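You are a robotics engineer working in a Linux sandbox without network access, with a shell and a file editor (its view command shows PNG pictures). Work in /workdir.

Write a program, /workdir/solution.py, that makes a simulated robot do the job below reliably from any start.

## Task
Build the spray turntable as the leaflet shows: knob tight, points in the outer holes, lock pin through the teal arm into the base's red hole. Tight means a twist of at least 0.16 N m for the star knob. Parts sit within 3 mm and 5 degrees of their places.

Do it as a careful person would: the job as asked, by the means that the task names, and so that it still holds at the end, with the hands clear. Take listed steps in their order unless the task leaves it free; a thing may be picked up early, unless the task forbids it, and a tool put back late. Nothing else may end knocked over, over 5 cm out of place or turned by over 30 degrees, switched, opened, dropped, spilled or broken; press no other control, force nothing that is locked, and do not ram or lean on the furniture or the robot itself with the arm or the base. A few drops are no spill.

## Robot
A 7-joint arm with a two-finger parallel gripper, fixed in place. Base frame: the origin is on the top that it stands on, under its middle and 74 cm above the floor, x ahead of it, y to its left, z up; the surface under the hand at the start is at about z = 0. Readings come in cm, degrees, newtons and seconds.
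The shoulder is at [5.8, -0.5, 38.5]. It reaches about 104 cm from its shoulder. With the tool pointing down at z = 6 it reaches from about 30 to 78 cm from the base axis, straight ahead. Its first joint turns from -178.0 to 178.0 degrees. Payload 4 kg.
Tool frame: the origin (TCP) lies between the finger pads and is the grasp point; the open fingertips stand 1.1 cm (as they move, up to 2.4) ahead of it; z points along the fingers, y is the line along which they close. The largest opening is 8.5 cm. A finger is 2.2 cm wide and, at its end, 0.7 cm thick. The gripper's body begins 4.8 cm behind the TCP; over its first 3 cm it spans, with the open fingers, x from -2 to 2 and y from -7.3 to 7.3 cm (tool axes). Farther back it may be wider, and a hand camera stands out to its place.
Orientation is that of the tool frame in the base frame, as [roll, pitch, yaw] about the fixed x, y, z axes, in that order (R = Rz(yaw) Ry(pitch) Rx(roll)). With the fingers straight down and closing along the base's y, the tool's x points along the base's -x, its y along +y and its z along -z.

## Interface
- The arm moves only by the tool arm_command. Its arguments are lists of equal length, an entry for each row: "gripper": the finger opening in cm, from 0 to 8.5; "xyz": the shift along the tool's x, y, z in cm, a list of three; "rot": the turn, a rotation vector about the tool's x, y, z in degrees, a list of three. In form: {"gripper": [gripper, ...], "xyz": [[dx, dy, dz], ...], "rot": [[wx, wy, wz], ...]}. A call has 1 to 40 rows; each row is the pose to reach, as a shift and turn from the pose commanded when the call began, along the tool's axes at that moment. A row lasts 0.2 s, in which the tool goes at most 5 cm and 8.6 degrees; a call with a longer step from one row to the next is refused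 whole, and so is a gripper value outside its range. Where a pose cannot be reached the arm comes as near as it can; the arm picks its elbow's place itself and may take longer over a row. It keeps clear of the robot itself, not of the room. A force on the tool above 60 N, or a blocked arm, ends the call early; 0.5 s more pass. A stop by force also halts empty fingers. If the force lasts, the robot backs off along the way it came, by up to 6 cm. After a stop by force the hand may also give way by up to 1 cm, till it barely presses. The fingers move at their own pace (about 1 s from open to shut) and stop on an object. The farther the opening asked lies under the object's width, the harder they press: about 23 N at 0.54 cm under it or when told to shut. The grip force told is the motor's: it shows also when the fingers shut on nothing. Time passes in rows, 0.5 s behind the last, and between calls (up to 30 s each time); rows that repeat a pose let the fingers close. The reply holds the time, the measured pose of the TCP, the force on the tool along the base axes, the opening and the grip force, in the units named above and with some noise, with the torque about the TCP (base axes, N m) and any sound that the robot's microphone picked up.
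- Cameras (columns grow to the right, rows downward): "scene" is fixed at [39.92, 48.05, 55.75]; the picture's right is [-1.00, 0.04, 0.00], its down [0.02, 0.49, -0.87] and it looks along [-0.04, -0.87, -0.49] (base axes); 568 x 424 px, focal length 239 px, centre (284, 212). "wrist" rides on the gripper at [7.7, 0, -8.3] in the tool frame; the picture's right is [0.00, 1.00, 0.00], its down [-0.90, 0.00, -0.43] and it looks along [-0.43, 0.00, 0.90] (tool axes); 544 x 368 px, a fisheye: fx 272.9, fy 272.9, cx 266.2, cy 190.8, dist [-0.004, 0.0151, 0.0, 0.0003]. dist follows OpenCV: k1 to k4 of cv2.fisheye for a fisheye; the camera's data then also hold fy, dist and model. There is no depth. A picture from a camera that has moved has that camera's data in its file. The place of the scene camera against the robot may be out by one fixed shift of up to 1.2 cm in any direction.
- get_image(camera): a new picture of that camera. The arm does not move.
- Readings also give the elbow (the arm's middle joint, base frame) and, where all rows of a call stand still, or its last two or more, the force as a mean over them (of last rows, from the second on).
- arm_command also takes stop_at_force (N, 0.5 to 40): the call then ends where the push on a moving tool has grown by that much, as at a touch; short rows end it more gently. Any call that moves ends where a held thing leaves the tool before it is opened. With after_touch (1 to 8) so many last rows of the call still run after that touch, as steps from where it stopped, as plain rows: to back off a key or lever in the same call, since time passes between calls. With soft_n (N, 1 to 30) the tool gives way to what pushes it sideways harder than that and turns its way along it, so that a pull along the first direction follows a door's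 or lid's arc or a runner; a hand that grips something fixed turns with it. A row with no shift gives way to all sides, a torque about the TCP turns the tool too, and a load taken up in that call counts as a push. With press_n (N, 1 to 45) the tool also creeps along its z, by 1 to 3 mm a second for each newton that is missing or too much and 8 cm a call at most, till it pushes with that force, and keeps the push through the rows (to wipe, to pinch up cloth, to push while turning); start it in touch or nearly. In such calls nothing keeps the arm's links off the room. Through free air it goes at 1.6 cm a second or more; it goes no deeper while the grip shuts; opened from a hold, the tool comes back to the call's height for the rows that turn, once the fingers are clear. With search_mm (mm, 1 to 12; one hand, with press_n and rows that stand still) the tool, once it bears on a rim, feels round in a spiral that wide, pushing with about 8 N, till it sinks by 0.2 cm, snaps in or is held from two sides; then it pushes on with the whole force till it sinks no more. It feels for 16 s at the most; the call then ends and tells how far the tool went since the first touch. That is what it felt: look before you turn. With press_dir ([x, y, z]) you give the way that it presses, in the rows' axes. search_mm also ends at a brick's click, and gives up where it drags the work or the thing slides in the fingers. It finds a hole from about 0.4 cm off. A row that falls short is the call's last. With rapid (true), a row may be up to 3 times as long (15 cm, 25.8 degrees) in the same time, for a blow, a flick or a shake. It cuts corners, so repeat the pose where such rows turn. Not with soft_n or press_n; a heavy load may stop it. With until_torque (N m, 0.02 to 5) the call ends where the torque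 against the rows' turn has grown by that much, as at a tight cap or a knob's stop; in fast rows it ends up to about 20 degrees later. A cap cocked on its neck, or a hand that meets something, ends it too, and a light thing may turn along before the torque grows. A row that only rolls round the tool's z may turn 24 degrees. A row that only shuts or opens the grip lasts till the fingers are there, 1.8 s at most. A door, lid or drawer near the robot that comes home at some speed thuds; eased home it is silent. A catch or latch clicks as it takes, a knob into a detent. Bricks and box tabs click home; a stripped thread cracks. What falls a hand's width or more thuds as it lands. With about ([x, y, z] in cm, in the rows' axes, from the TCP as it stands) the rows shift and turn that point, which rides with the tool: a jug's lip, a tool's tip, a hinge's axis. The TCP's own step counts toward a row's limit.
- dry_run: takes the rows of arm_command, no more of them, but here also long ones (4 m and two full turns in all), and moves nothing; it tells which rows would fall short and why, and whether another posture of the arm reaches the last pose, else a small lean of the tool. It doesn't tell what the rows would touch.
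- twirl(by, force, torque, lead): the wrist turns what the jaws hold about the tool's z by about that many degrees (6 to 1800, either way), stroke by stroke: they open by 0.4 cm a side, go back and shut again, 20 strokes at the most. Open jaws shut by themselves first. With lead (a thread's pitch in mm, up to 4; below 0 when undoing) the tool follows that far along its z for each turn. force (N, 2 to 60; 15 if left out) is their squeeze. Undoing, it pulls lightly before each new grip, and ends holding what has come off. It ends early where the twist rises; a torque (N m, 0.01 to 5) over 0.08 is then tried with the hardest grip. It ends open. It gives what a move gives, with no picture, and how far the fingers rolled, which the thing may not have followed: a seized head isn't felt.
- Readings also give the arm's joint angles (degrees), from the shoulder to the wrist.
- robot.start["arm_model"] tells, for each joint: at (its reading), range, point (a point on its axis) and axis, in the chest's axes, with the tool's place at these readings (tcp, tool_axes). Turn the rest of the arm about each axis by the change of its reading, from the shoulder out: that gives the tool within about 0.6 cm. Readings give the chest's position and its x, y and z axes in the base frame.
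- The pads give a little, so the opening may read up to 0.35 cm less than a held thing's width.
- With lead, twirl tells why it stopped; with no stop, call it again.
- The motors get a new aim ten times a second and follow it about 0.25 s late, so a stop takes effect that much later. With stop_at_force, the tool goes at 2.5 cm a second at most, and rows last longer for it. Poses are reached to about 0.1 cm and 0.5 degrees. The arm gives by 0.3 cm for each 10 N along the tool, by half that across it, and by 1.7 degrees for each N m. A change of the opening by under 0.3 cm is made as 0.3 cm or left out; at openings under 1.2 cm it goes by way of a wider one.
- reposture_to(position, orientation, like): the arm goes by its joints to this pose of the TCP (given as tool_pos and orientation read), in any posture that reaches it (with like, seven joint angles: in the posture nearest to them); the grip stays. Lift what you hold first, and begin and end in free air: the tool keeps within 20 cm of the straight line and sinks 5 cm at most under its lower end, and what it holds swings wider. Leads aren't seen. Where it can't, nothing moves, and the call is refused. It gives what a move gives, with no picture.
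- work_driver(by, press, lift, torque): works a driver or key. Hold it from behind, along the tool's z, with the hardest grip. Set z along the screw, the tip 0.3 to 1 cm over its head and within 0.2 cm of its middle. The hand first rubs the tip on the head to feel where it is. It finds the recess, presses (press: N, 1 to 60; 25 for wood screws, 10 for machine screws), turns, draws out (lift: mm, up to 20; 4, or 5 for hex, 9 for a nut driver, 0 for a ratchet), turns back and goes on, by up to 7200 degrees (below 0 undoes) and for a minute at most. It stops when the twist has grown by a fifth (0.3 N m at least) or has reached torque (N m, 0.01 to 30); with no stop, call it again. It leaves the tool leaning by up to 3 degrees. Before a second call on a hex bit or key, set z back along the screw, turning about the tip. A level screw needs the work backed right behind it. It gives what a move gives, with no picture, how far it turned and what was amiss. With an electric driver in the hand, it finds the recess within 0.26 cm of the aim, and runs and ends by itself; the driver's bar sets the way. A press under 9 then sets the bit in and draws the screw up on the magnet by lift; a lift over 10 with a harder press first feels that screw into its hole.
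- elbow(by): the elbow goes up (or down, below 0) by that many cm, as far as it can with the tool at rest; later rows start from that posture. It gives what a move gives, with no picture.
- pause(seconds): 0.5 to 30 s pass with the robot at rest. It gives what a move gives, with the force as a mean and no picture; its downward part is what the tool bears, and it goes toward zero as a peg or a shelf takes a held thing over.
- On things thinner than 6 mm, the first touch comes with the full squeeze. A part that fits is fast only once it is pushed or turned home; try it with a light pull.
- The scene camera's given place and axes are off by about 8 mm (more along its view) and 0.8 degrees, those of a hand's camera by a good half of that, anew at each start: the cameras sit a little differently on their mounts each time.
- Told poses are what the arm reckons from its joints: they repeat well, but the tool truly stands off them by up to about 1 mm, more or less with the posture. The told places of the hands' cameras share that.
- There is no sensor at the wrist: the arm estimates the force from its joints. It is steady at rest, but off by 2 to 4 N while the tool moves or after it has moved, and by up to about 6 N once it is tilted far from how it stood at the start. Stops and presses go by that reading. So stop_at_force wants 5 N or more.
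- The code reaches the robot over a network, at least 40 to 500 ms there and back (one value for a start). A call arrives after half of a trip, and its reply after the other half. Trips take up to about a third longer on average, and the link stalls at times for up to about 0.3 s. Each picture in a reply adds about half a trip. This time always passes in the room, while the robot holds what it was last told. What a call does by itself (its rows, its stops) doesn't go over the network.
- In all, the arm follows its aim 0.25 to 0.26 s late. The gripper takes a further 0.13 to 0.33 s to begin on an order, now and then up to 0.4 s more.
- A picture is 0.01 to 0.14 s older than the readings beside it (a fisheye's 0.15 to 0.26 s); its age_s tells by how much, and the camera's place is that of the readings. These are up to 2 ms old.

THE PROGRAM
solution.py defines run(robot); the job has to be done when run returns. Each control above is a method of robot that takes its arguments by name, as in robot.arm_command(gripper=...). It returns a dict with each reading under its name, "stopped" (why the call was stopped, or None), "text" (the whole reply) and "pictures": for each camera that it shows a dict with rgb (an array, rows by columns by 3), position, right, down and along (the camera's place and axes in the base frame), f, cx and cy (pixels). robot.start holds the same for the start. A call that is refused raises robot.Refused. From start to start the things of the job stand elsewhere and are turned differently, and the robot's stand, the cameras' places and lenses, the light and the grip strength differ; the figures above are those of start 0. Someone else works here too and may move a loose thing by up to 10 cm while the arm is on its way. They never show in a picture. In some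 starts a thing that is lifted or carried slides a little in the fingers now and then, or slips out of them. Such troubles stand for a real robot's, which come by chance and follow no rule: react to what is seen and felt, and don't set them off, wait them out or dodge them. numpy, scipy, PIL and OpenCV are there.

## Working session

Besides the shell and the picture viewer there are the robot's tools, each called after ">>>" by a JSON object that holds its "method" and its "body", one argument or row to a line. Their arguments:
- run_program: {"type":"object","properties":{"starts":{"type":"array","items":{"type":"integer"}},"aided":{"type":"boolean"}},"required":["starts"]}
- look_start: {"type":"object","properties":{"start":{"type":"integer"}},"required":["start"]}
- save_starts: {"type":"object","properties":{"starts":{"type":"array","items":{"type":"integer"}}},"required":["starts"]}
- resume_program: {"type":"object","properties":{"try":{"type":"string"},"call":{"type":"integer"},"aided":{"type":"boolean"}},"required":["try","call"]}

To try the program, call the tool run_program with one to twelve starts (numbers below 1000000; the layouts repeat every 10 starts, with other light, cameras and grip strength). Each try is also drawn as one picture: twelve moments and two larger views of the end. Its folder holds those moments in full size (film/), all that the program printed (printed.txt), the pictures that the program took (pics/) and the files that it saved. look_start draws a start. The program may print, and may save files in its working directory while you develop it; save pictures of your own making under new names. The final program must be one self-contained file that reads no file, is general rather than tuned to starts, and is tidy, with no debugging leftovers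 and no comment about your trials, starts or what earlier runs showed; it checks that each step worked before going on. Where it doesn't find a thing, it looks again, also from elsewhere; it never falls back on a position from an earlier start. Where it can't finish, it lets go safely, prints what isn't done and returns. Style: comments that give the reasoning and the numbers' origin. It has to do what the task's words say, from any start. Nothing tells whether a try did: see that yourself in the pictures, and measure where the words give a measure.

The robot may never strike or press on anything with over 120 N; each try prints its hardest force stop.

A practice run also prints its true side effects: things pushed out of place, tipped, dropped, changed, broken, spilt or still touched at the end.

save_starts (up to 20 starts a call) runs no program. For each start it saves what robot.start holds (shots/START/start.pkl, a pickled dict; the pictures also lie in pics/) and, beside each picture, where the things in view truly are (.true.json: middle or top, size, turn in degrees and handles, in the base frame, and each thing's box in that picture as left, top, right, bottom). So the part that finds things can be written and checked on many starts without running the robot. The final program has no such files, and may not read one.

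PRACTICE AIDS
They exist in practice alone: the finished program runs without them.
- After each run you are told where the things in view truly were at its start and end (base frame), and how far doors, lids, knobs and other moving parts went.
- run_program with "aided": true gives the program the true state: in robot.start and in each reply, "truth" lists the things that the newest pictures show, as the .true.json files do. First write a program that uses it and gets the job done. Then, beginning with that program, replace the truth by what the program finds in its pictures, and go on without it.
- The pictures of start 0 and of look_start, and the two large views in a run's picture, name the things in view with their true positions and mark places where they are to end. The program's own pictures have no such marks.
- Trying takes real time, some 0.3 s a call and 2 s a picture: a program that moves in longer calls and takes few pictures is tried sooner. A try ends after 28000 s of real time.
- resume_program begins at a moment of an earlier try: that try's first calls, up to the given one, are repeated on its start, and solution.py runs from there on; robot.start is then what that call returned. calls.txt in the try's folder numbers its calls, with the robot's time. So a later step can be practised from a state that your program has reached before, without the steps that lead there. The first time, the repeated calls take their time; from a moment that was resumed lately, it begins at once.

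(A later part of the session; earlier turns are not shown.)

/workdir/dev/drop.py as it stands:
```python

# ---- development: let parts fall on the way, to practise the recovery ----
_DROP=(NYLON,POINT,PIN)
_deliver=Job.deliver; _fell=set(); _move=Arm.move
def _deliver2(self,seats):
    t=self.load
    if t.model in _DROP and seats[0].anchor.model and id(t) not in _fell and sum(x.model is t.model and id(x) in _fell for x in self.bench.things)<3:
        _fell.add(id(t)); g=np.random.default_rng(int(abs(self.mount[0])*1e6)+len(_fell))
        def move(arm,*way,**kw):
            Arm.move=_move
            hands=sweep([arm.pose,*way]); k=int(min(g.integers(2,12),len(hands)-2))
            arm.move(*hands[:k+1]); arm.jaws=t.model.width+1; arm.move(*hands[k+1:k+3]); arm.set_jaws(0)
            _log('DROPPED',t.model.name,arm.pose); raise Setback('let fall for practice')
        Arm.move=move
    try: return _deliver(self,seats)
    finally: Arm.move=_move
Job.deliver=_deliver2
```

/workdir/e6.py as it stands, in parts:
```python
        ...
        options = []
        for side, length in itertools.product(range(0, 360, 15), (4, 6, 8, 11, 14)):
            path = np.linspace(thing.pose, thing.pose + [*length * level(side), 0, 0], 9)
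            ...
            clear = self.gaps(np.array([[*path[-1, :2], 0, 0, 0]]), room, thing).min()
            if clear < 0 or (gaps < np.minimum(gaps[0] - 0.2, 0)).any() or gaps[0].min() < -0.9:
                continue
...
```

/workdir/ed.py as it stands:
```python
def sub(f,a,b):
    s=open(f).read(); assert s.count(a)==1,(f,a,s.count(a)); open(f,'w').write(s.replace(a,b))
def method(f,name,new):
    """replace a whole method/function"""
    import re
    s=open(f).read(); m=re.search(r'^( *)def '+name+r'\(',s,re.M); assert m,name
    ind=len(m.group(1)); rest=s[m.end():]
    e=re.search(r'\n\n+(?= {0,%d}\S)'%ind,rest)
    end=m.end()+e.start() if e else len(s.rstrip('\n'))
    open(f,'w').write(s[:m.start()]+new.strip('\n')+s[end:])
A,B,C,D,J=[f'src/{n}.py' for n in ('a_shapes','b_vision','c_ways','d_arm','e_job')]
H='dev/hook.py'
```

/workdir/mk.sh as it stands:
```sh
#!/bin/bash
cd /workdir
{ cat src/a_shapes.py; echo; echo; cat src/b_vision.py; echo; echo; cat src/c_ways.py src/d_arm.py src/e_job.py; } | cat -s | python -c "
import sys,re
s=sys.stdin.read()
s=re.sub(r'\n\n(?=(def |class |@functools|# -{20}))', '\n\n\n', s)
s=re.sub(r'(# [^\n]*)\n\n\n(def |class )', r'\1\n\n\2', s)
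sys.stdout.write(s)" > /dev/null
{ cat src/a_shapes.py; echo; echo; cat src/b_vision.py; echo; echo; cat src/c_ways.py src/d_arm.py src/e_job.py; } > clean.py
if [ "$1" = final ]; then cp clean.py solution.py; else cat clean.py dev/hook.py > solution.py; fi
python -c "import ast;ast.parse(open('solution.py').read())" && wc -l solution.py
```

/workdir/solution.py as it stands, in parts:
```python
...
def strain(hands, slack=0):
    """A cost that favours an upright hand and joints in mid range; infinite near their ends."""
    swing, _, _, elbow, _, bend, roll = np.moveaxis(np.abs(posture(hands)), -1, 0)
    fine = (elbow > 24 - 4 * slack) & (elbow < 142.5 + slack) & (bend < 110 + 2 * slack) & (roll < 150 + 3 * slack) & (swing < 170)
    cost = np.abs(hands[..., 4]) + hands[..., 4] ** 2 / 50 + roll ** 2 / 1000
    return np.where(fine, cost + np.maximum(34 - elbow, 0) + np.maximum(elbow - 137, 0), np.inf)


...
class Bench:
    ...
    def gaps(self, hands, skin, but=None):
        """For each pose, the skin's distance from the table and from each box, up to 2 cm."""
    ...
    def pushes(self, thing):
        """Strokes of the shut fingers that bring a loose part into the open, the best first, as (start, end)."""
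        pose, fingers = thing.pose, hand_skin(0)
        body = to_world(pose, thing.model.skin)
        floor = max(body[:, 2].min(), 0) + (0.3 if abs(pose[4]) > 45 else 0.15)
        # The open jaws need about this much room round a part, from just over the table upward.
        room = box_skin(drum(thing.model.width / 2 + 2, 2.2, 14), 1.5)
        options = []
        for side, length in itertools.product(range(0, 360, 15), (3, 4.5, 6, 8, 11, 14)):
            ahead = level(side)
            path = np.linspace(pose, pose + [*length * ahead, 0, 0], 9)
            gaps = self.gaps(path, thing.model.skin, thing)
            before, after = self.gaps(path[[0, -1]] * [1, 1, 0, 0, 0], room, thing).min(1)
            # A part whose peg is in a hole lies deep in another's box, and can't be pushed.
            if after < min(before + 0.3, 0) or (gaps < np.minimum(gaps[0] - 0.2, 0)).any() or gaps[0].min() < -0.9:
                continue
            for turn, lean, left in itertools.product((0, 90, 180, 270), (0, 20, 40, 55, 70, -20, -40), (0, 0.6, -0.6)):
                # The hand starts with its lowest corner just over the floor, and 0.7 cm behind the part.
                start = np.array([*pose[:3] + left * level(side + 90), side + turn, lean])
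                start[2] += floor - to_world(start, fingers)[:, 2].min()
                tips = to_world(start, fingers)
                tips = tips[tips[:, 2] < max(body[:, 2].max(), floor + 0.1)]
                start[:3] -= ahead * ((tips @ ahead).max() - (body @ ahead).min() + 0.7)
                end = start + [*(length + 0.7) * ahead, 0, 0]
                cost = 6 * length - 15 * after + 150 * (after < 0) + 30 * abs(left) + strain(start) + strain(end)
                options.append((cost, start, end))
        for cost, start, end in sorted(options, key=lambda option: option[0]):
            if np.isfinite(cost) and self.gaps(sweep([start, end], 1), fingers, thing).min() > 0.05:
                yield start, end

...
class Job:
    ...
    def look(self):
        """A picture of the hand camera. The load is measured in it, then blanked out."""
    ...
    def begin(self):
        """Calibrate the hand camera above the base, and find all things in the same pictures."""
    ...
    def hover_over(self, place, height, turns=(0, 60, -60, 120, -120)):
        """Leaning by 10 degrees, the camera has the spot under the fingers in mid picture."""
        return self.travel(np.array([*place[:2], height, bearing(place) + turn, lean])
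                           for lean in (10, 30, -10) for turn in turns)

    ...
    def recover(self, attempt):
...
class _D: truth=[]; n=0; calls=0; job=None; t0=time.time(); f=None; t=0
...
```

```bash
cd /workdir && cat > e8.py <<'E'
from ed import *
sub(C,'''            before, after = self.gaps(path[[0, -1]] * [1, 1, 0, 0, 0], room, thing).min(1)
''','''            clear = self.gaps(path[-1:] * [1, 1, 0, 0, 0], room, thing).min()
''')
sub(C,"if after < min(before + 0.3, 0) or","if clear < 0 or")
sub(C,'''                cost = 6 * length - 15 * after + 150 * (after < 0) + 30 * abs(left) + strain(start) + strain(end)
                options.append((cost, start, end))
''','''                options.append((6 * length - 15 * clear + 30 * abs(left) + strain(start) + strain(end), start, end))
''')
sub(C,"(3, 4.5, 6, 8, 11, 14)","(4, 6, 8, 11, 14)")
E
python e8.py && ./mk.sh && sed -i 's/^_DROP=.*/_DROP=(KNOB,)/' dev/drop.py && cat dev/drop.py >> solution.py && cat >> solution.py <<'E'
def _build(self):
    self.begin()
    try: self.steps['star knob']()
    except Setback as e: print(e)
    at=self.arm.pose
    self.recover(0)
    t=[t for t in _D.truth if t['name']=='star knob']; print('KNOB',at,t,self.knob.pose)
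    if t:
        for h,turns in ((18,(0,60)),(11,(-60,-120,0))):
            if self.hover_over(np.array(t[0]['centre']),h,turns): self.look()
    self.steps={}
Job.build=_build
E
```

```text
1783 solution.py
```

>>> {"method": "run_program", "body": {
  "starts": [120,122,124,126,127,129],
  "aided": true
}}

```text
start 120: the program ran to its end; ended at 117 s after 54 calls; force stops 0; side effects: none; picture: runs/020_start120/film.png
truly, at the start (base frame, cm): turntable base middle [51.9, -11.7, 4.1], turned -46.0 degrees; bearing race middle [80.2, -18.6, 1.8], turned 170.0 degrees; roller cage middle [78.9, -25.7, 1.9], turned 170.0 degrees; bearing race middle [72.3, -17.1, 1.8], turned 170.0 degrees; lower cross arm middle [63.8, -45.0, 0.9], turned 131.0 degrees; upper cross arm middle [22.6, 0.9, 0.9], turned 132.0 degrees; nylon washer middle [71.0, -24.2, 1.8], turned 170.0 degrees; lock pin middle [35.2, 8.0, 4.4], turned 150.0 degrees; painting point middle [47.8, 7.6, 3.7], turned 150.0 degrees; painting point middle [44.8, 2.4, 3.7], turned 150.0 degrees; painting point middle [43.0, 10.4, 3.7], turned 150.0 degrees; painting point middle [40.0, 5.2, 3.7], turned 150.0 degrees; star knob middle [38.2, 13.1, 3.8], turned 150.0 degrees; point block middle [41.5, 7.8, 1.2], turned 150.0 degrees; bearing board middle [75.6, -21.4, 0.8], turned 170.0 degrees
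truly, at the end (base frame, cm): turntable base middle [51.9, -11.7, 4.1], turned -46.0 degrees; bearing race middle [80.2, -18.6, 1.8], turned 170.0 degrees; roller cage middle [78.9, -25.7, 1.9], turned 170.0 degrees; bearing race middle [72.3, -17.1, 1.8], turned 170.0 degrees; lower cross arm middle [63.8, -45.0, 0.9], turned 131.0 degrees; upper cross arm middle [22.6, 0.9, 0.9], turned 132.0 degrees; nylon washer middle [71.0, -24.2, 1.8], turned 170.0 degrees; lock pin middle [35.0, 7.9, 4.4], turned 149.0 degrees; painting point middle [47.8, 7.6, 3.7], turned 150.0 degrees; painting point middle [44.8, 2.4, 3.7], turned 150.0 degrees; painting point middle [43.0, 10.4, 3.7], turned 149.0 degrees; painting point middle [40.0, 5.2, 3.7], turned 150.0 degrees; star knob middle [37.4, 7.9, 4.8], turned 98.0 degrees; point block middle [41.5, 7.8, 1.2], turned 150.0 degrees; bearing board middle [75.6, -21.4, 0.8], turned 170.0 degrees; leaflet middle [26.7, -35.9, 13.3], turned 123.0 degrees
let fall for practice
  the star knob has left the fingers
KNOB [43.42  7.95 13.08 -4.2  -0.1 ] [{'name': 'star knob', 'centre': [37.4, 7.9, 4.8], 'size': [4.7, 4.7, 2.8], 'yaw': 98.0, 'tilt': 90, 'foot_top_z': [1.7, 7.8]}] [ 36.5    7.81   4.6  -13.9   -0.  ]
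The turntable is built.
real 136

start 122: the program ran to its end; ended at 106 s after 53 calls; force stops 0; side effects: none; picture: runs/020_start122/film.png
truly, at the start (base frame, cm): turntable base middle [28.6, 41.0, 4.1], turned 13.0 degrees; bearing race middle [47.7, 6.6, 1.8], turned 56.0 degrees; roller cage middle [41.7, 10.6, 1.9], turned 56.0 degrees; bearing race middle [52.2, 13.3, 1.8], turned 56.0 degrees; lower cross arm middle [29.7, 9.6, 0.9], turned 88.0 degrees; upper cross arm middle [24.4, 75.2, 0.9], turned 92.0 degrees; nylon washer middle [46.2, 17.3, 1.8], turned 56.0 degrees; lock pin middle [34.5, 67.4, 4.4], turned 105.0 degrees; painting point middle [43.2, 58.4, 3.7], turned 105.0 degrees; painting point middle [37.4, 56.8, 3.7], turned 105.0 degrees; painting point middle [41.7, 63.7, 3.7], turned 105.0 degrees; painting point middle [35.9, 62.1, 3.7], turned 105.0 degrees; star knob middle [40.3, 69.0, 3.8], turned 105.0 degrees; bearing board middle [47.0, 11.9, 0.8], turned 56.0 degrees
truly, at the end (base frame, cm): turntable base middle [28.6, 41.0, 4.1], turned 13.0 degrees; bearing race middle [47.7, 6.6, 1.8], turned 56.0 degrees; roller cage middle [41.7, 10.6, 1.9], turned 56.0 degrees; bearing race middle [52.2, 13.3, 1.8], turned 56.0 degrees; lower cross arm middle [29.7, 9.6, 0.9], turned 88.0 degrees; upper cross arm middle [24.4, 75.2, 0.9], turned 92.0 degrees; nylon washer middle [46.2, 17.3, 1.8], turned 56.0 degrees; lock pin middle [34.5, 67.4, 4.4], turned 105.0 degrees; painting point middle [43.2, 58.4, 3.7], turned 108.0 degrees; painting point middle [37.4, 56.8, 3.7], turned 105.0 degrees; painting point middle [41.8, 63.8, 3.7], turned 105.0 degrees; painting point middle [35.9,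 62.1, 3.7], turned 104.0 degrees; star knob middle [39.8, 60.0, 3.8], turned 95.0 degrees; leaflet middle [5.0, 44.3, 13.3], turned 94.0 degrees; point block middle [38.8, 62.9, 1.2], turned 105.0 degrees
let fall for practice
  the star knob has left the fingers
KNOB [37.45 61.31 13.13 70.7  14.7 ] [{'name': 'star knob', 'centre': [39.8, 60.0, 3.8], 'size': [4.7, 4.7, 2.8], 'yaw': 95.0, 'tilt': 180, 'foot_top_z': [2.4, 5.2]}] [39.57 59.37  4.6   5.91 -0.  ]
The turntable is built.
real 126

start 124: the program ran to its end; ended at 116 s after 54 calls; force stops 0; side effects: none; picture: runs/020_start124/film.png
truly, at the start (base frame, cm): turntable base middle [44.1, 15.0, 4.1], turned -131.0 degrees; bearing race middle [40.2, -13.9, 1.8], turned 48.0 degrees; roller cage middle [34.8, -9.2, 1.9], turned 48.0 degrees; bearing race middle [45.5, -8.0, 1.8], turned 48.0 degrees; lower cross arm middle [15.6, -7.5, 0.9], turned -127.0 degrees; upper cross arm middle [58.2, 45.0, 0.9], turned 33.0 degrees; nylon washer middle [40.1, -3.2, 1.8], turned 48.0 degrees; lock pin middle [66.2, 37.5, 4.4], turned 66.0 degrees; painting point middle [67.3, 25.0, 3.7], turned 66.0 degrees; painting point middle [61.8, 27.4, 3.7], turned 66.0 degrees; painting point middle [69.5, 30.1, 3.7], turned 66.0 degrees; painting point middle [64.0, 32.5, 3.7], turned 66.0 degrees; star knob middle [71.7, 35.1, 3.8], turned 66.0 degrees; bearing board middle [40.2, -8.6, 0.8], turned 48.0 degrees
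truly, at the end (base frame, cm): turntable base middle [44.1, 15.0, 4.1], turned -131.0 degrees; bearing race middle [40.2, -13.9, 1.8], turned 48.0 degrees; roller cage middle [34.8, -9.2, 1.9], turned 48.0 degrees; bearing race middle [45.5, -8.0, 1.8], turned 48.0 degrees; lower cross arm middle [15.6, -7.5, 0.9], turned -127.0 degrees; upper cross arm middle [58.2, 45.0, 0.9], turned 33.0 degrees; nylon washer middle [40.1, -3.2, 1.8], turned 48.0 degrees; lock pin middle [66.2, 37.5, 4.4], turned 66.0 degrees; painting point middle [67.5, 25.0, 3.8], turned 62.0 degrees; painting point middle [61.7, 27.4, 3.7], turned 66.0 degrees; painting point middle [69.5, 30.1, 3.7], turned 66.0 degrees; painting point middle [64.0, 32.5, 3.7], turned 66.0 degrees; star knob middle [64.4, 26.0, 4.6], turned 83.0 degrees; bearing board middle [40.2, -8.6, 0.8], turned 48.0 degrees; point block middle [66.7, 31.3, 1.2], turned 66.0 degrees
let fall for practice
  the star knob has left the fingers
KNOB [60.52 25.93 13.07 27.4   5.1 ] [{'name': 'star knob', 'centre': [64.4, 26.0, 4.6], 'size': [4.7, 4.7, 2.8], 'yaw': 83.0, 'tilt': 147, 'foot_top_z': [1.8, 7.3]}] [64.5  25.75  4.6  -0.51  0.  ]
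The turntable is built.
real 121

start 126: the program ran to its end; ended at 109 s after 57 calls; force stops 0; side effects: none; picture: runs/020_start126/film.png
truly, at the start (base frame, cm): turntable base middle [50.8, -7.0, 4.1], turned 28.0 degrees; roller cage middle [76.0, -18.9, 1.9], turned 131.0 degrees; bearing race middle [76.3, -8.1, 1.8], turned 131.0 degrees; lower cross arm middle [67.2, -34.3, 0.9], turned 145.0 degrees; upper cross arm middle [27.6, 15.2, 0.9], turned 136.0 degrees; nylon washer middle [70.8, -12.8, 1.8], turned 131.0 degrees; lock pin middle [39.2, 23.2, 4.4], turned 110.0 degrees; painting point middle [48.6, 14.9, 3.7], turned 110.0 degrees; painting point middle [42.9, 12.9, 3.7], turned 110.0 degrees; painting point middle [46.7, 20.1, 3.7], turned 110.0 degrees; painting point middle [41.0, 18.1, 3.7], turned 110.0 degrees; star knob middle [44.8, 25.3, 3.8], turned 110.0 degrees; point block middle [43.9, 19.1, 1.2], turned 110.0 degrees
truly, at the end (base frame, cm): turntable base middle [50.8, -7.0, 4.1], turned 28.0 degrees; bearing race middle [81.5, -14.2, 1.8], turned 131.0 degrees; roller cage middle [76.0, -18.9, 1.9], turned 131.0 degrees; bearing race middle [76.3, -8.1, 1.8], turned 131.0 degrees; lower cross arm middle [67.2, -34.3, 0.9], turned 145.0 degrees; upper cross arm middle [27.6, 15.2, 0.9], turned 136.0 degrees; nylon washer middle [70.8, -12.8, 1.8], turned 131.0 degrees; lock pin middle [39.2, 23.2, 4.4], turned 110.0 degrees; painting point middle [48.6, 14.9, 3.7], turned 110.0 degrees; painting point middle [42.9, 12.9, 3.7], turned 110.0 degrees; painting point middle [46.7, 20.1, 3.7], turned 110.0 degrees; painting point middle [41.0, 18.1, 3.7], turned 110.0 degrees; star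 knob middle [45.1, 25.1, 3.8], turned 110.0 degrees; leaflet middle [30.3, -32.0, 13.3], turned 130.0 degrees; point block middle [43.9, 19.1, 1.2], turned 110.0 degrees; bearing board middle [76.2, -13.5, 0.8], turned 131.0 degrees
let fall for practice
  the star knob has left the fingers
KNOB [46.11 23.16 13.08 72.9   0.1 ] [{'name': 'star knob', 'centre': [45.1, 25.1, 3.8], 'size': [4.7, 4.7, 2.8], 'yaw': 110.0, 'tilt': 0, 'foot_top_z': [2.4, 5.2]}] [45.12 25.08  4.6  19.32 -0.  ]
The turntable is built.
real 132

start 127: the program ran to its end; ended at 116 s after 54 calls; force stops 0; side effects: none; picture: runs/020_start127/film.png
truly, at the start (base frame, cm): turntable base middle [46.9, -2.6, 4.1], turned 84.0 degrees; bearing race middle [79.7, -9.0, 1.8], turned 172.0 degrees; roller cage middle [78.7, -16.1, 1.9], turned 172.0 degrees; bearing race middle [71.8, -7.9, 1.8], turned 172.0 degrees; lower cross arm middle [64.8, -28.1, 0.9], turned 122.0 degrees; upper cross arm middle [19.1, 18.0, 0.9], turned 132.0 degrees; nylon washer middle [70.8, -15.1, 1.8], turned 172.0 degrees; lock pin middle [30.6, 21.2, 4.4], turned 154.0 degrees; painting point middle [46.8, 31.3, 1.1], turned -86.0 degrees; painting point middle [40.4, 16.4, 3.7], turned 154.0 degrees; painting point middle [38.1, 24.2, 3.7], turned 154.0 degrees; painting point middle [35.5, 18.8, 3.7], turned 154.0 degrees; star knob middle [33.2, 26.6, 3.8], turned 154.0 degrees; bearing board middle [75.3, -12.0, 0.8], turned 172.0 degrees; leaflet middle [26.6, -22.8, 13.3], turned 121.0 degrees; point block middle [36.8, 21.5, 1.2], turned 154.0 degrees
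truly, at the end (base frame, cm): turntable base middle [46.9, -2.6, 4.1], turned 84.0 degrees; bearing race middle [79.7, -9.0, 1.8], turned 172.0 degrees; roller cage middle [78.7, -16.1, 1.9], turned 172.0 degrees; bearing race middle [71.8, -7.9, 1.8], turned 172.0 degrees; lower cross arm middle [64.8, -28.1, 0.9], turned 122.0 degrees; upper cross arm middle [19.1, 18.0, 0.9], turned 132.0 degrees; nylon washer middle [70.8, -15.1, 1.8], turned 172.0 degrees; lock pin middle [30.3, 21.2, 4.4], turned 146.0 degrees; painting point middle [46.8, 31.3, 1.1], turned -86.0 degrees; painting point middle [40.4, 16.4, 3.7], turned 154.0 degrees; painting point middle [38.2, 24.2, 3.7], turned 156.0 degrees; painting point middle [35.5, 18.8, 3.7], turned 164.0 degrees; star knob middle [33.2, 22.1, 3.8], turned 123.0 degrees; leaflet middle [26.6, -22.8, 13.3], turned 121.0 degrees; point block middle [36.8, 21.5, 1.2], turned 154.0 degrees
let fall for practice
  the star knob has left the fingers
KNOB [37.06 22.86 13.03  3.1  -0.1 ] [{'name': 'star knob', 'centre': [33.2, 22.1, 3.8], 'size': [4.7, 4.7, 2.8], 'yaw': 123.0, 'tilt': 180, 'foot_top_z': [2.4, 5.2]}] [33.71 21.38  4.6  23.21  0.  ]
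The turntable is built.
real 126

start 129: the program ran to its end; ended at 101 s after 53 calls; force stops 0; side effects: none; picture: runs/020_start129/film.png
truly, at the start (base frame, cm): turntable base middle [44.3, -18.0, 4.1], turned 53.0 degrees; bearing race middle [74.4, -22.2, 1.8], turned 171.0 degrees; roller cage middle [73.3, -29.3, 1.9], turned 171.0 degrees; bearing race middle [66.5, -21.0, 1.8], turned 171.0 degrees; lower cross arm middle [56.8, -46.5, 0.9], turned 127.0 degrees; upper cross arm middle [23.0, 1.2, 0.9], turned 140.0 degrees; nylon washer middle [65.4, -28.1, 1.8], turned 171.0 degrees; lock pin middle [32.0, 16.6, 4.4], turned 109.0 degrees; painting point middle [41.3, 8.1, 3.7], turned 109.0 degrees; painting point middle [35.6, 6.2, 3.7], turned 109.0 degrees; painting point middle [39.5, 13.3, 3.7], turned 109.0 degrees; painting point middle [33.8, 11.4, 3.7], turned 109.0 degrees; star knob middle [37.7, 18.5, 3.8], turned 109.0 degrees; point block middle [36.6, 12.3, 1.2], turned 109.0 degrees
truly, at the end (base frame, cm): turntable base middle [44.3, -18.0, 4.1], turned 53.0 degrees; bearing race middle [74.4, -22.2, 1.8], turned 171.0 degrees; roller cage middle [73.3, -29.3, 1.9], turned 171.0 degrees; bearing race middle [66.5, -21.0, 1.8], turned 171.0 degrees; lower cross arm middle [56.8, -46.5, 0.9], turned 127.0 degrees; upper cross arm middle [23.0, 1.2, 0.9], turned 140.0 degrees; nylon washer middle [65.4, -28.1, 1.8], turned 171.0 degrees; lock pin middle [32.0, 16.6, 4.4], turned 109.0 degrees; painting point middle [41.3, 8.1, 3.7], turned 109.0 degrees; painting point middle [35.6, 6.2, 3.7], turned 109.0 degrees; painting point middle [39.5, 13.3, 3.7], turned 109.0 degrees; painting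 point middle [33.8, 11.4, 3.7], turned 109.0 degrees; star knob middle [37.9, 19.0, 3.8], turned 109.0 degrees; leaflet middle [21.9, -37.6, 13.3], turned 136.0 degrees; bearing board middle [69.9, -25.1, 0.8], turned 171.0 degrees
let fall for practice
  the star knob has left the fingers
KNOB [ 37.75  18.63  13.05 -41.7    0.  ] [{'name': 'star knob', 'centre': [37.9, 19.0, 3.8], 'size': [4.7, 4.7, 2.8], 'yaw': 109.0, 'tilt': 0, 'foot_top_z': [2.4, 5.2]}] [38.13 18.82  4.6  18.36  0.  ]
The turntable is built.
real 130
```

```bash
cd /workdir; ls; wc src/*.py; cat mk.sh; cat src/a_shapes.py
```

```text
clean.py
crop.py
dev
e1.py
e2.py
e3.py
e4.py
e5.py
e6.py
e7.py
e8.py
ed.py
lg.sh
mk.sh
mont.py
o1.txt
o2.txt
pics
pk.py
runs
shots
solution.py
src
src_014
src_015
start0
t1.py
t10.py
t11.py
t12.py
t13.py
t14.py
t15.py
t16.py
t17.py
t18.py
t19.py
t2.py
t20.py
t21.py
t22.py
t23.py
t24.py
t25.py
t26.py
t27.py
t28.py
t29.py
t3.py
t30.py
t31.py
t32.py
t33.py
t34.py
t35.py
t36.py
t37.py
t38.py
t39.py
t4.py
t40.py
t41.py
t42.py
t43.py
t44.py
t45.py
t46.py
t5.py
t50.py
t51.py
t52.py
t53.py
t54.py
t55.py
t56.py
t57.py
t58.py
t59.py
t6.py
t7.py
t8.py
t9.py
tv.py
tw.py
v
  338  2261 15311 src/a_shapes.py
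  330  2288 17810 src/b_vision.py
  289  2060 15522 src/c_ways.py
   96   389  4150 src/d_arm.py
  656  3681 33187 src/e_job.py
 1709 10679 85980 total
#!/bin/bash
cd /workdir
{ cat src/a_shapes.py; echo; echo; cat src/b_vision.py; echo; echo; cat src/c_ways.py src/d_arm.py src/e_job.py; } | cat -s | python -c "
import sys,re
s=sys.stdin.read()
s=re.sub(r'\n\n(?=(def |class |@functools|# -{20}))', '\n\n\n', s)
s=re.sub(r'(# [^\n]*)\n\n\n(def |class )', r'\1\n\n\2', s)
sys.stdout.write(s)" > /dev/null
{ cat src/a_shapes.py; echo; echo; cat src/b_vision.py; echo; echo; cat src/c_ways.py src/d_arm.py src/e_job.py; } > clean.py
if [ "$1" = final ]; then cp clean.py solution.py; else cat clean.py dev/hook.py > solution.py; fi
python -c "import ast;ast.parse(open('solution.py').read())" && wc -l solution.py
"""Build the spray turntable in the leaflet's order.

The hand camera finds every part by its colour and outline, and looks again before each grip
and each fit. A box model of the work place picks grips and ways that touch nothing. Each step
is checked by what the fingers feel and by a picture; a step that fails is done again from a
fresh survey. Lengths are in cm, angles in degrees.
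"""
import collections
import copy
import functools
import itertools

import cv2
import numpy as np
from scipy.spatial.transform import Rotation


class Setback(Exception):
    """A step did not work; the message says what was seen or felt."""


# ---------------------------------------------------------------------------------------------
# Poses. The jaws always close along a level line, so five numbers place the hand or a thing:
# x, y, z, heading and lean. The axes are forward, left and up; a lean raises the forward axis.
# The hand's forward axis points to its camera, and its up axis away from the fingertips.

UP = np.array([0.0, 0.0, 1.0])
AS_TOOL = np.diag([1.0, -1.0, -1.0])


def wrap(angle):
    return (angle + 180) % 360 - 180


def level(heading):
    a = np.radians(heading)
    return np.stack([np.cos(a), np.sin(a), 0 * a], -1)


def axes(pose):
    lean = np.radians(pose[..., 4:])
    ahead = level(pose[..., 3])
    return np.stack([ahead * np.cos(lean) + UP * np.sin(lean), level(pose[..., 3] + 90),
                     UP * np.cos(lean) - ahead * np.sin(lean)], -1)


def pose_of(place, frame):
    heading = np.degrees(np.arctan2(-frame[0, 1], frame[1, 1]))
    return np.array([*place, heading, np.degrees(np.arctan2(frame[2, 0], frame[2, 2]))])


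def to_world(pose, points):
    return np.asarray(points, float) @ axes(pose).swapaxes(-1, -2) + pose[..., None, :3]


def to_local(pose, points):
    return (points - pose[:3]) @ axes(pose)


def moved(pose, ahead=0.0, left=0.0, up=0.0, turn=0.0, lean=0.0):
    shift = ahead * level(pose[3]) + left * level(pose[3] + 90) + up * UP
    return pose + [*shift, turn, lean]


def flipped(pose):
    """The same place for a thing that looks alike from both ends."""
    return np.array([*pose[:3], pose[3] + 180, -pose[4]])


def hold_of(hand, pose):
    """A thing's pose as the hand sees it."""
    return np.array([*to_local(hand, pose[:3]), wrap(pose[3] - hand[3]), pose[4] - hand[4]])


def carried(hand, hold):
    return np.concatenate([to_world(hand, [hold[:3]])[..., 0, :], hand[..., 3:] + hold[3:]], -1)


def hand_for(pose, hold):
    """The hand's pose that brings a thing, so held, to this pose."""
    hand = pose - hold
    hand[..., :3] = pose[..., :3] - (axes(hand) @ hold[..., :3, None])[..., 0]
    return hand


def apart(a, b):
    return np.linalg.norm(a[..., :2] - b[..., :2], axis=-1)


# ---------------------------------------------------------------------------------------------
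# Shapes. A box is its middle, its half sizes and the radius of its upright corners. An edge is
# a row of points, each with its direction, its outward normal and the depth of the wall below
# (negative if the wall is rounded off at the top).

def box(x0, x1, y0, y1, z0, z1, corner=0.0):
    low, high = np.sort([[x0, y0, z0], [x1, y1, z1]], 0)
    return np.array([*(high + low) / 2, *(high - low) / 2, corner])


def drum(radius, z0, z1, x=0.0, y=0.0):
    return box(x - radius, x + radius, y - radius, y + radius, z0, z1, radius)


def box_distance(b, points):
    q = np.abs(points - b[:3]) - b[3:6]
    x, y, z = q[..., 0] + b[6], q[..., 1] + b[6], q[..., 2]
    flat = np.hypot(np.maximum(x, 0), np.maximum(y, 0)) + np.minimum(np.maximum(x, y), 0) - b[6]
    return np.hypot(np.maximum(flat, 0), np.maximum(z, 0)) + np.minimum(np.maximum(flat, z), 0)


def box_skin(b, step):
    """Points on a box's surface, at most about a step apart."""
    ticks = [np.linspace(-1, 1, int(np.ceil(2 * half / step)) + 1) for half in b[3:6]]
    q = np.stack(np.meshgrid(*ticks), -1).reshape(-1, 3)
    q = q[np.abs(q).max(1) == 1]
    if b[6]:
        q[:, :2] /= np.maximum(np.linalg.norm(q[:, :2], axis=1, keepdims=True), 1)
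    return b[:3] + q * b[3:6]


def line(a, b, count, wall=0.0):
    """A straight edge; seen from above, its thing lies to the left of the way from a to b."""
    a, b = np.array(a, float), np.array(b, float)
    way = (b - a) / np.linalg.norm(b - a)
    points = a + (np.arange(count)[:, None] + 0.5) / count * (b - a)
    return np.hstack([points, np.tile([*way, *np.cross(way, UP), wall], (count, 1))])


def circle(radius, z, count, wall=0.0, x=0.0, hole=False):
    a = np.arange(count) * 360 / count
    points = level(a) * np.reshape(radius, (-1, 1)) + [x, 0, z]
    ways = np.roll(points, -1, 0) - np.roll(points, 1, 0)
    ways *= (-1 if hole else 1) / np.linalg.norm(ways, axis=1, keepdims=True)
    return np.hstack([points, ways, np.cross(ways, UP), np.full((count, 1), wall)])


def rectangle(half_x, half_y, z, counts, wall):
    c = [(-half_x, -half_y, z), (half_x, -half_y, z), (half_x, half_y, z), (-half_x, half_y, z)]
    return np.vstack([line(c[k], c[(k + 1) % 4], counts[k % 2], wall) for k in range(4)])


def lathe(*profile):
    """Points on a convex body of revolution with this (radius, z) profile."""
    return np.vstack([circle(radius, z, 36)[:, :3] for radius, z in profile])


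def straddle(edge, *gaps):
    """Pairs of spots, one inside and one outside of an edge."""
    return np.vstack([np.hstack([edge[:, :3] - gap * edge[:, 6:9], edge[:, :3] + gap * edge[:, 6:9]])
                      for gap in gaps])


class Model:
    """What a kind of thing looks like, what room it takes and how it is gripped.

    boxes: its bulk. edges, hulls: its crisp edges and its round, convex bodies.
    spots: by paint, pairs of spots of which the first has that paint and the second has not.
    rests: how it can lie, as (height over its support, lean, lowest and highest such support).
    period: the turn after which it looks the same, 0 if it is round. grain: the search step.
    width: across the grip. bite: how far the fingertips should reach past its origin.
    """

    def __init__(self, name, boxes, edges=(), hulls=(), spots=None, rests=(), period=0, grain=1.0,
                 width=0.0, bite=0.0):
        self.name, self.boxes, self.hulls, self.spots = name, boxes, hulls, spots
        self.edges = np.vstack([np.empty((0, 10)), *edges])
        self.rests, self.period, self.grain = rests, period, grain
        self.width, self.bite = width, bite
        self.skin = np.vstack([box_skin(b, 1.7) for b in boxes]) if width else None


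# All sizes of the job's things are measured from close pictures of the hand camera. The origin
# of a part is where it is gripped; that of the other things is on the table.

BORE, HOLE = 1.04, 0.41                              # radii of the holes for the spindle and for the pegs
RED_HOLE, INNER_HOLE, OUTER_HOLE = 5.5, 11.0, 15.0   # distances from the spindle
DISC_TOP, HUB_TOP, CROSS_TOP, STUD_TOP = 1.5, 3.2, 6.3, 8.1

BASE = Model(
    "base", [drum(8.5, 0, DISC_TOP), drum(2.2, DISC_TOP, HUB_TOP), drum(1.0, HUB_TOP, STUD_TOP)],
    [circle(8.5, DISC_TOP, 120, 1.05), circle(1.2, DISC_TOP, 24, x=RED_HOLE),
     circle(HOLE, DISC_TOP, 8, x=RED_HOLE)],
    spots={"dark": straddle(circle(8.5, 1.2, 18), 0.6, 1.5, 3.0),
           "red": straddle(circle(1.5, DISC_TOP, 8, x=RED_HOLE), 0.7)},
    rests=[(0, 0, 0, 0)], period=360, grain=1.5)

BOARD = Model(
    "bearing board", [box(-8, 8, -7, 7, 0, 0.7)] + [
        box(x - 1.2, x + 1.2, y - 2.1, y + 2.1, 0.7, 1.6) for x in (-4, 4) for y in (-3.6, 3.6)],
    [rectangle(8, 7, 0.7, (20, 20), 0.7)],
    spots={"wood": straddle(rectangle(8, 7, 0.6, (6, 6), 0), 0.4, 1.0)},
    rests=[(0, 0, 0, 0)], period=180, grain=1.2)

BLOCK = Model(
    "point block", [box(-8.5, 8.5, -6, 6, 0, 2.4)], [rectangle(8.5, 6, 2.4, (20, 16), 2.4)],
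    spots={"warm": straddle(rectangle(8.5, 6, 1.6, (6, 5), 0), 0.6, 1.4)},
    rests=[(0, 0, 0, 0)], period=180, grain=1.2)


def ring_model(name, radius, thickness, bite, **gaps):
    top = thickness / 2
    rims = np.vstack([circle(radius, top / 2, 17), circle(BORE, top / 2, 13, hole=True)])
    # Each ring's body is 0.4 cm thick. Its edges are rounded, so it looks a little slimmer.
    return Model(name, [drum(radius + 0.2, -top, top)],
                 [circle(radius - 0.015, 0.19, 48, 0.37), circle(BORE + 0.015, 0.19, 32, 0.37, hole=True)],
                 spots={paint: straddle(rims, *gaps[paint]) for paint in gaps}, rests=[(top, 0, 0, 7)],
                 grain=0.3, width=2 * radius, bite=top + bite)


# The rails leave 0.9 cm under a ring, so the fingertips can reach 0.6 cm below it. The washer
# is set down on the cross, where they can't: it is gripped less deep.
RACE = ring_model("bearing race", 1.98, 0.4, 0.6, grey=(0.13, 0.32))
CAGE = ring_model("roller cage", 1.94, 0.5, 0.6, yellow=(0.13, 0.32), brass=(0.3, 0.55))
NYLON = ring_model("nylon washer", 2.2, 0.4, 0.25, grey=(0.13, 0.32))


def arm_model(name, paint, bore_height, holes):
    rim = rectangle(17, 2, 0.9, (56, 10), 1.8)
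    edges = [rim[np.abs(rim[:, 0]) > 2.4], circle(BORE, bore_height, 24)]
    edges += [circle(HOLE, 0.9, 18, x=side * x) for x in holes for side in (1, -1)]
    return Model(name, [box(-17, 17, -2, 2, -0.9, 0.9)], edges,
                 spots={paint: straddle(rectangle(17, 2, 0.6, (10, 3), 0), 0.6, 1.5)},
                 rests=[(0.9, 0, 0, 2.5)], period=180, grain=1.2, width=4.0, bite=0.7)


TEAL = arm_model("teal arm", "teal", 0.0, (RED_HOLE, INNER_HOLE, OUTER_HOLE))
WOOD = arm_model("wooden arm", "wood", 0.9, (INNER_HOLE, OUTER_HOLE))
RINGS, BARS = (NYLON, RACE, CAGE), (TEAL, WOOD)

KNOB_DROP, PIN_DROP, PEG_DROP = 2.2, 6.7, 2.1   # from the origin down to the lower end

# The knob's six lobes have a rounded rim.
KNOB_RIM = circle(2.32 + 0.15 * np.cos(np.arange(72) * np.pi / 6), 0.22, 72, -0.7)
KNOB = Model(
    "star knob", [drum(2.35, -0.6, 0.6), drum(1.25, -KNOB_DROP, -0.6)], [KNOB_RIM],
    spots={"dark": straddle(KNOB_RIM[::3], 0.15, 0.4, 1.2) - np.tile(0.25 * UP, 2)},
    rests=[(KNOB_DROP, 0, 0, 7)], period=60, grain=0.5, width=4.68, bite=0.8)

PIN = Model(
    "lock pin", [drum(0.9, -1.1, 1.2), drum(0.37, -PIN_DROP, -1.1)],
    [circle(0.6, 1.2, 24)],
    [lathe((0.73, -1.2), (0.9, -0.6), (0.9, 0.75), (0.6, 1.2)),
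     lathe((0.39, -1.2), (0.39, -PIN_DROP + 0.2), (0.2, -PIN_DROP))],
    spots={"red": np.vstack([straddle(circle(r, z, 6), gap) for r, z, gap in
                             ((1.1, -0.8, 0.5), (1.1, 0.7, 0.5), (1.0, 0, 0.9))])},
    rests=[(PIN_DROP - 2.0, 0, 2.3, 2.5), (0.98, 85, 0, 7)], grain=0.4, width=1.8, bite=1.0)

POINT = Model(
    "painting point", [drum(1.2, -0.6, 1.2), drum(0.7, 1.2, 3.4), drum(0.35, -PEG_DROP, -0.6)],
    hulls=[lathe((1.2, -0.6), (1.2, 0.6), (0.15, 3.4)), lathe((0.35, -0.6), (0.35, -PEG_DROP))],
    spots={"orange": np.vstack([straddle(circle(r, z, 6), gap) for r, z, gap in
                                ((1.3, -0.4, 0.4), (1.3, 0.5, 0.4), (1.0, 1.7, 0.6), (1.0, 2.8, 0.95),
                                 (1.0, -1.6, 0.95))])},
    rests=[(0.6, 0, 2.3, 7), (PEG_DROP, 0, 0, 2), (1.33, 111, 0, 7)], grain=0.4, width=2.4, bite=0.45)

# The leaflet is an A3 sheet on a prop, with its origin in the middle of its lower edge. Its
# boxes are 1 cm too large, as it is only found roughly. The wall is somewhere behind it.
SHEET = np.array([-13.4, 0, 26.5])


def sheet_spots():
    def spot(across, rise):
        return [*(SHEET * rise + [0, across, 0])]

    pairs = []
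    for gap in (1.5, 3.5):
        pairs += [spot(y, gap / 25) + [gap, y, 0] for y in np.linspace(-17, 17, 10)]
        pairs += [spot(y, 1 - gap / 25) + spot(y, 1 + gap / 25) for y in np.linspace(-17, 17, 5)]
        pairs += [spot(s * (20 - gap), r) + spot(s * (21 + gap), r) for s in (1, -1) for r in np.linspace(0.1, 0.9, 7)]
    return np.array(pairs + [spot(y, r) + [5, y, 0] for y in np.linspace(-15, 15, 5) for r in (0.3, 0.5, 0.7)])


SHEET_CORNERS = [(0, 21, 0), SHEET + (0, 21, 0), SHEET - (0, 21, 0), (0, -21, 0), (0, 21, 0)]
LEAFLET = Model(
    "leaflet", [box(-21, 1 + SHEET[0] * k / 14, -22, 22, 0, SHEET[2] * (k + 1) / 14 + (k == 13))
                for k in range(14)] + [box(-60, -22, -150, 150, 0, 150)],
    [line(a, b, 30) for a, b in zip(SHEET_CORNERS, SHEET_CORNERS[1:])], spots={"print": sheet_spots()})

# The robot's own stand: foot, plate, column and pole.
STAND = Model("stand", [drum(13, 0, 6), box(-9, 12, -14, 21, 6, 10), drum(5, 10, 45, 6, 0),
                        drum(3, 10, 100, -5.5, 17)])


def tip_reach(opening):
    """How far the fingertips stand ahead of the TCP: the fingers swing on links as they shut."""
    return float(np.interp(opening, [0, 2.4, 4, 5.5, 7, 8.5], [2.42, 2.4, 2.26, 2.01, 1.64, 1.12]))


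def finger_model(opening):
    """The palm and both fingers with their links, and the edges of the pads as the hand camera sees them."""
    y, tip = opening / 2, -tip_reach(opening)
    boxes, edges, spots = [box(-3.8, 3.8, -4.3, 4.3, 7.8, 14)], [], []
    for s in (1, -1):
        inner, outer, end, root = s * (y + 0.02), s * (y + 0.67), tip + 0.31, tip + 3.72
        boxes += [box(-1.1, 1.1, inner, outer, tip, root),
                  box(-1.1, 1.1, outer, s * (y + 1.5), tip + 1, root),
                  box(-1.4, 1.4, s * max(y - 0.1, 0), s * (y + 3.2), root, tip + 6),
                  box(-2, 2, s * min(y, 1.6), s * min(y + 4.6, 7.3), tip + 6, tip + 11)]
        # The pad's corner is rounded, so its side ends 0.3 cm short of the tip.
        edges += [line((1.1, inner + s * 0.1, end), (1.1, outer - s * 0.1, end), 8),
                  line((0.7, inner, tip), (-0.8, inner, tip), 10),
                  line((-1.1, inner, end + 0.4), (-1.1, inner, root - 0.2), 14),
                  line((1.1, outer, end + 0.1), (1.1, outer, end + 0.7), 5),
                  line((1.1, inner + s * 0.25, root), (1.1, outer - s * 0.1, root), 5)]
        for gap in (0.08, 0.2):
            spots += [[-1.1, inner + s * gap, z, -1.1, inner - s * gap, z] for z in (tip + 1, tip + 2.5)]
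            spots += [[1.1 - gap, inner + s * w, end + gap, 1.1 + gap, inner + s * w, end - gap]
                      for w in (0.15, 0.4)]
    return Model("fingers", boxes, edges, spots={"shade": np.array(spots)}, width=8.5)


class Thing:
    def __init__(self, model, pose=None):
        self.model, self.pose = model, pose
        self.seat = None   # set once it is built in
        self.last_seen = None

    def lose(self):
        if self.pose is not None:
            self.last_seen, self.pose = self.pose, None

    def distance(self, points):
        local = to_local(self.pose, points)
        return np.min([box_distance(b, local) for b in self.model.boxes], 0)


def support(things, points, radius):
    """The height of what a small thing of this radius would lie on at these places."""
    height = np.zeros(len(points))
    for thing in things:
        if thing.model in (BASE, BOARD, BLOCK, TEAL, WOOD):
            local = to_local(thing.pose, points) * [1, 1, 0]
            for b in thing.model.boxes[:1 if thing.model is BASE else None]:
                over = box_distance(b, local + UP * b[2]) < radius - 0.3
                height[over] = np.maximum(height[over], thing.pose[2] + b[2] + b[5])
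    return height
```

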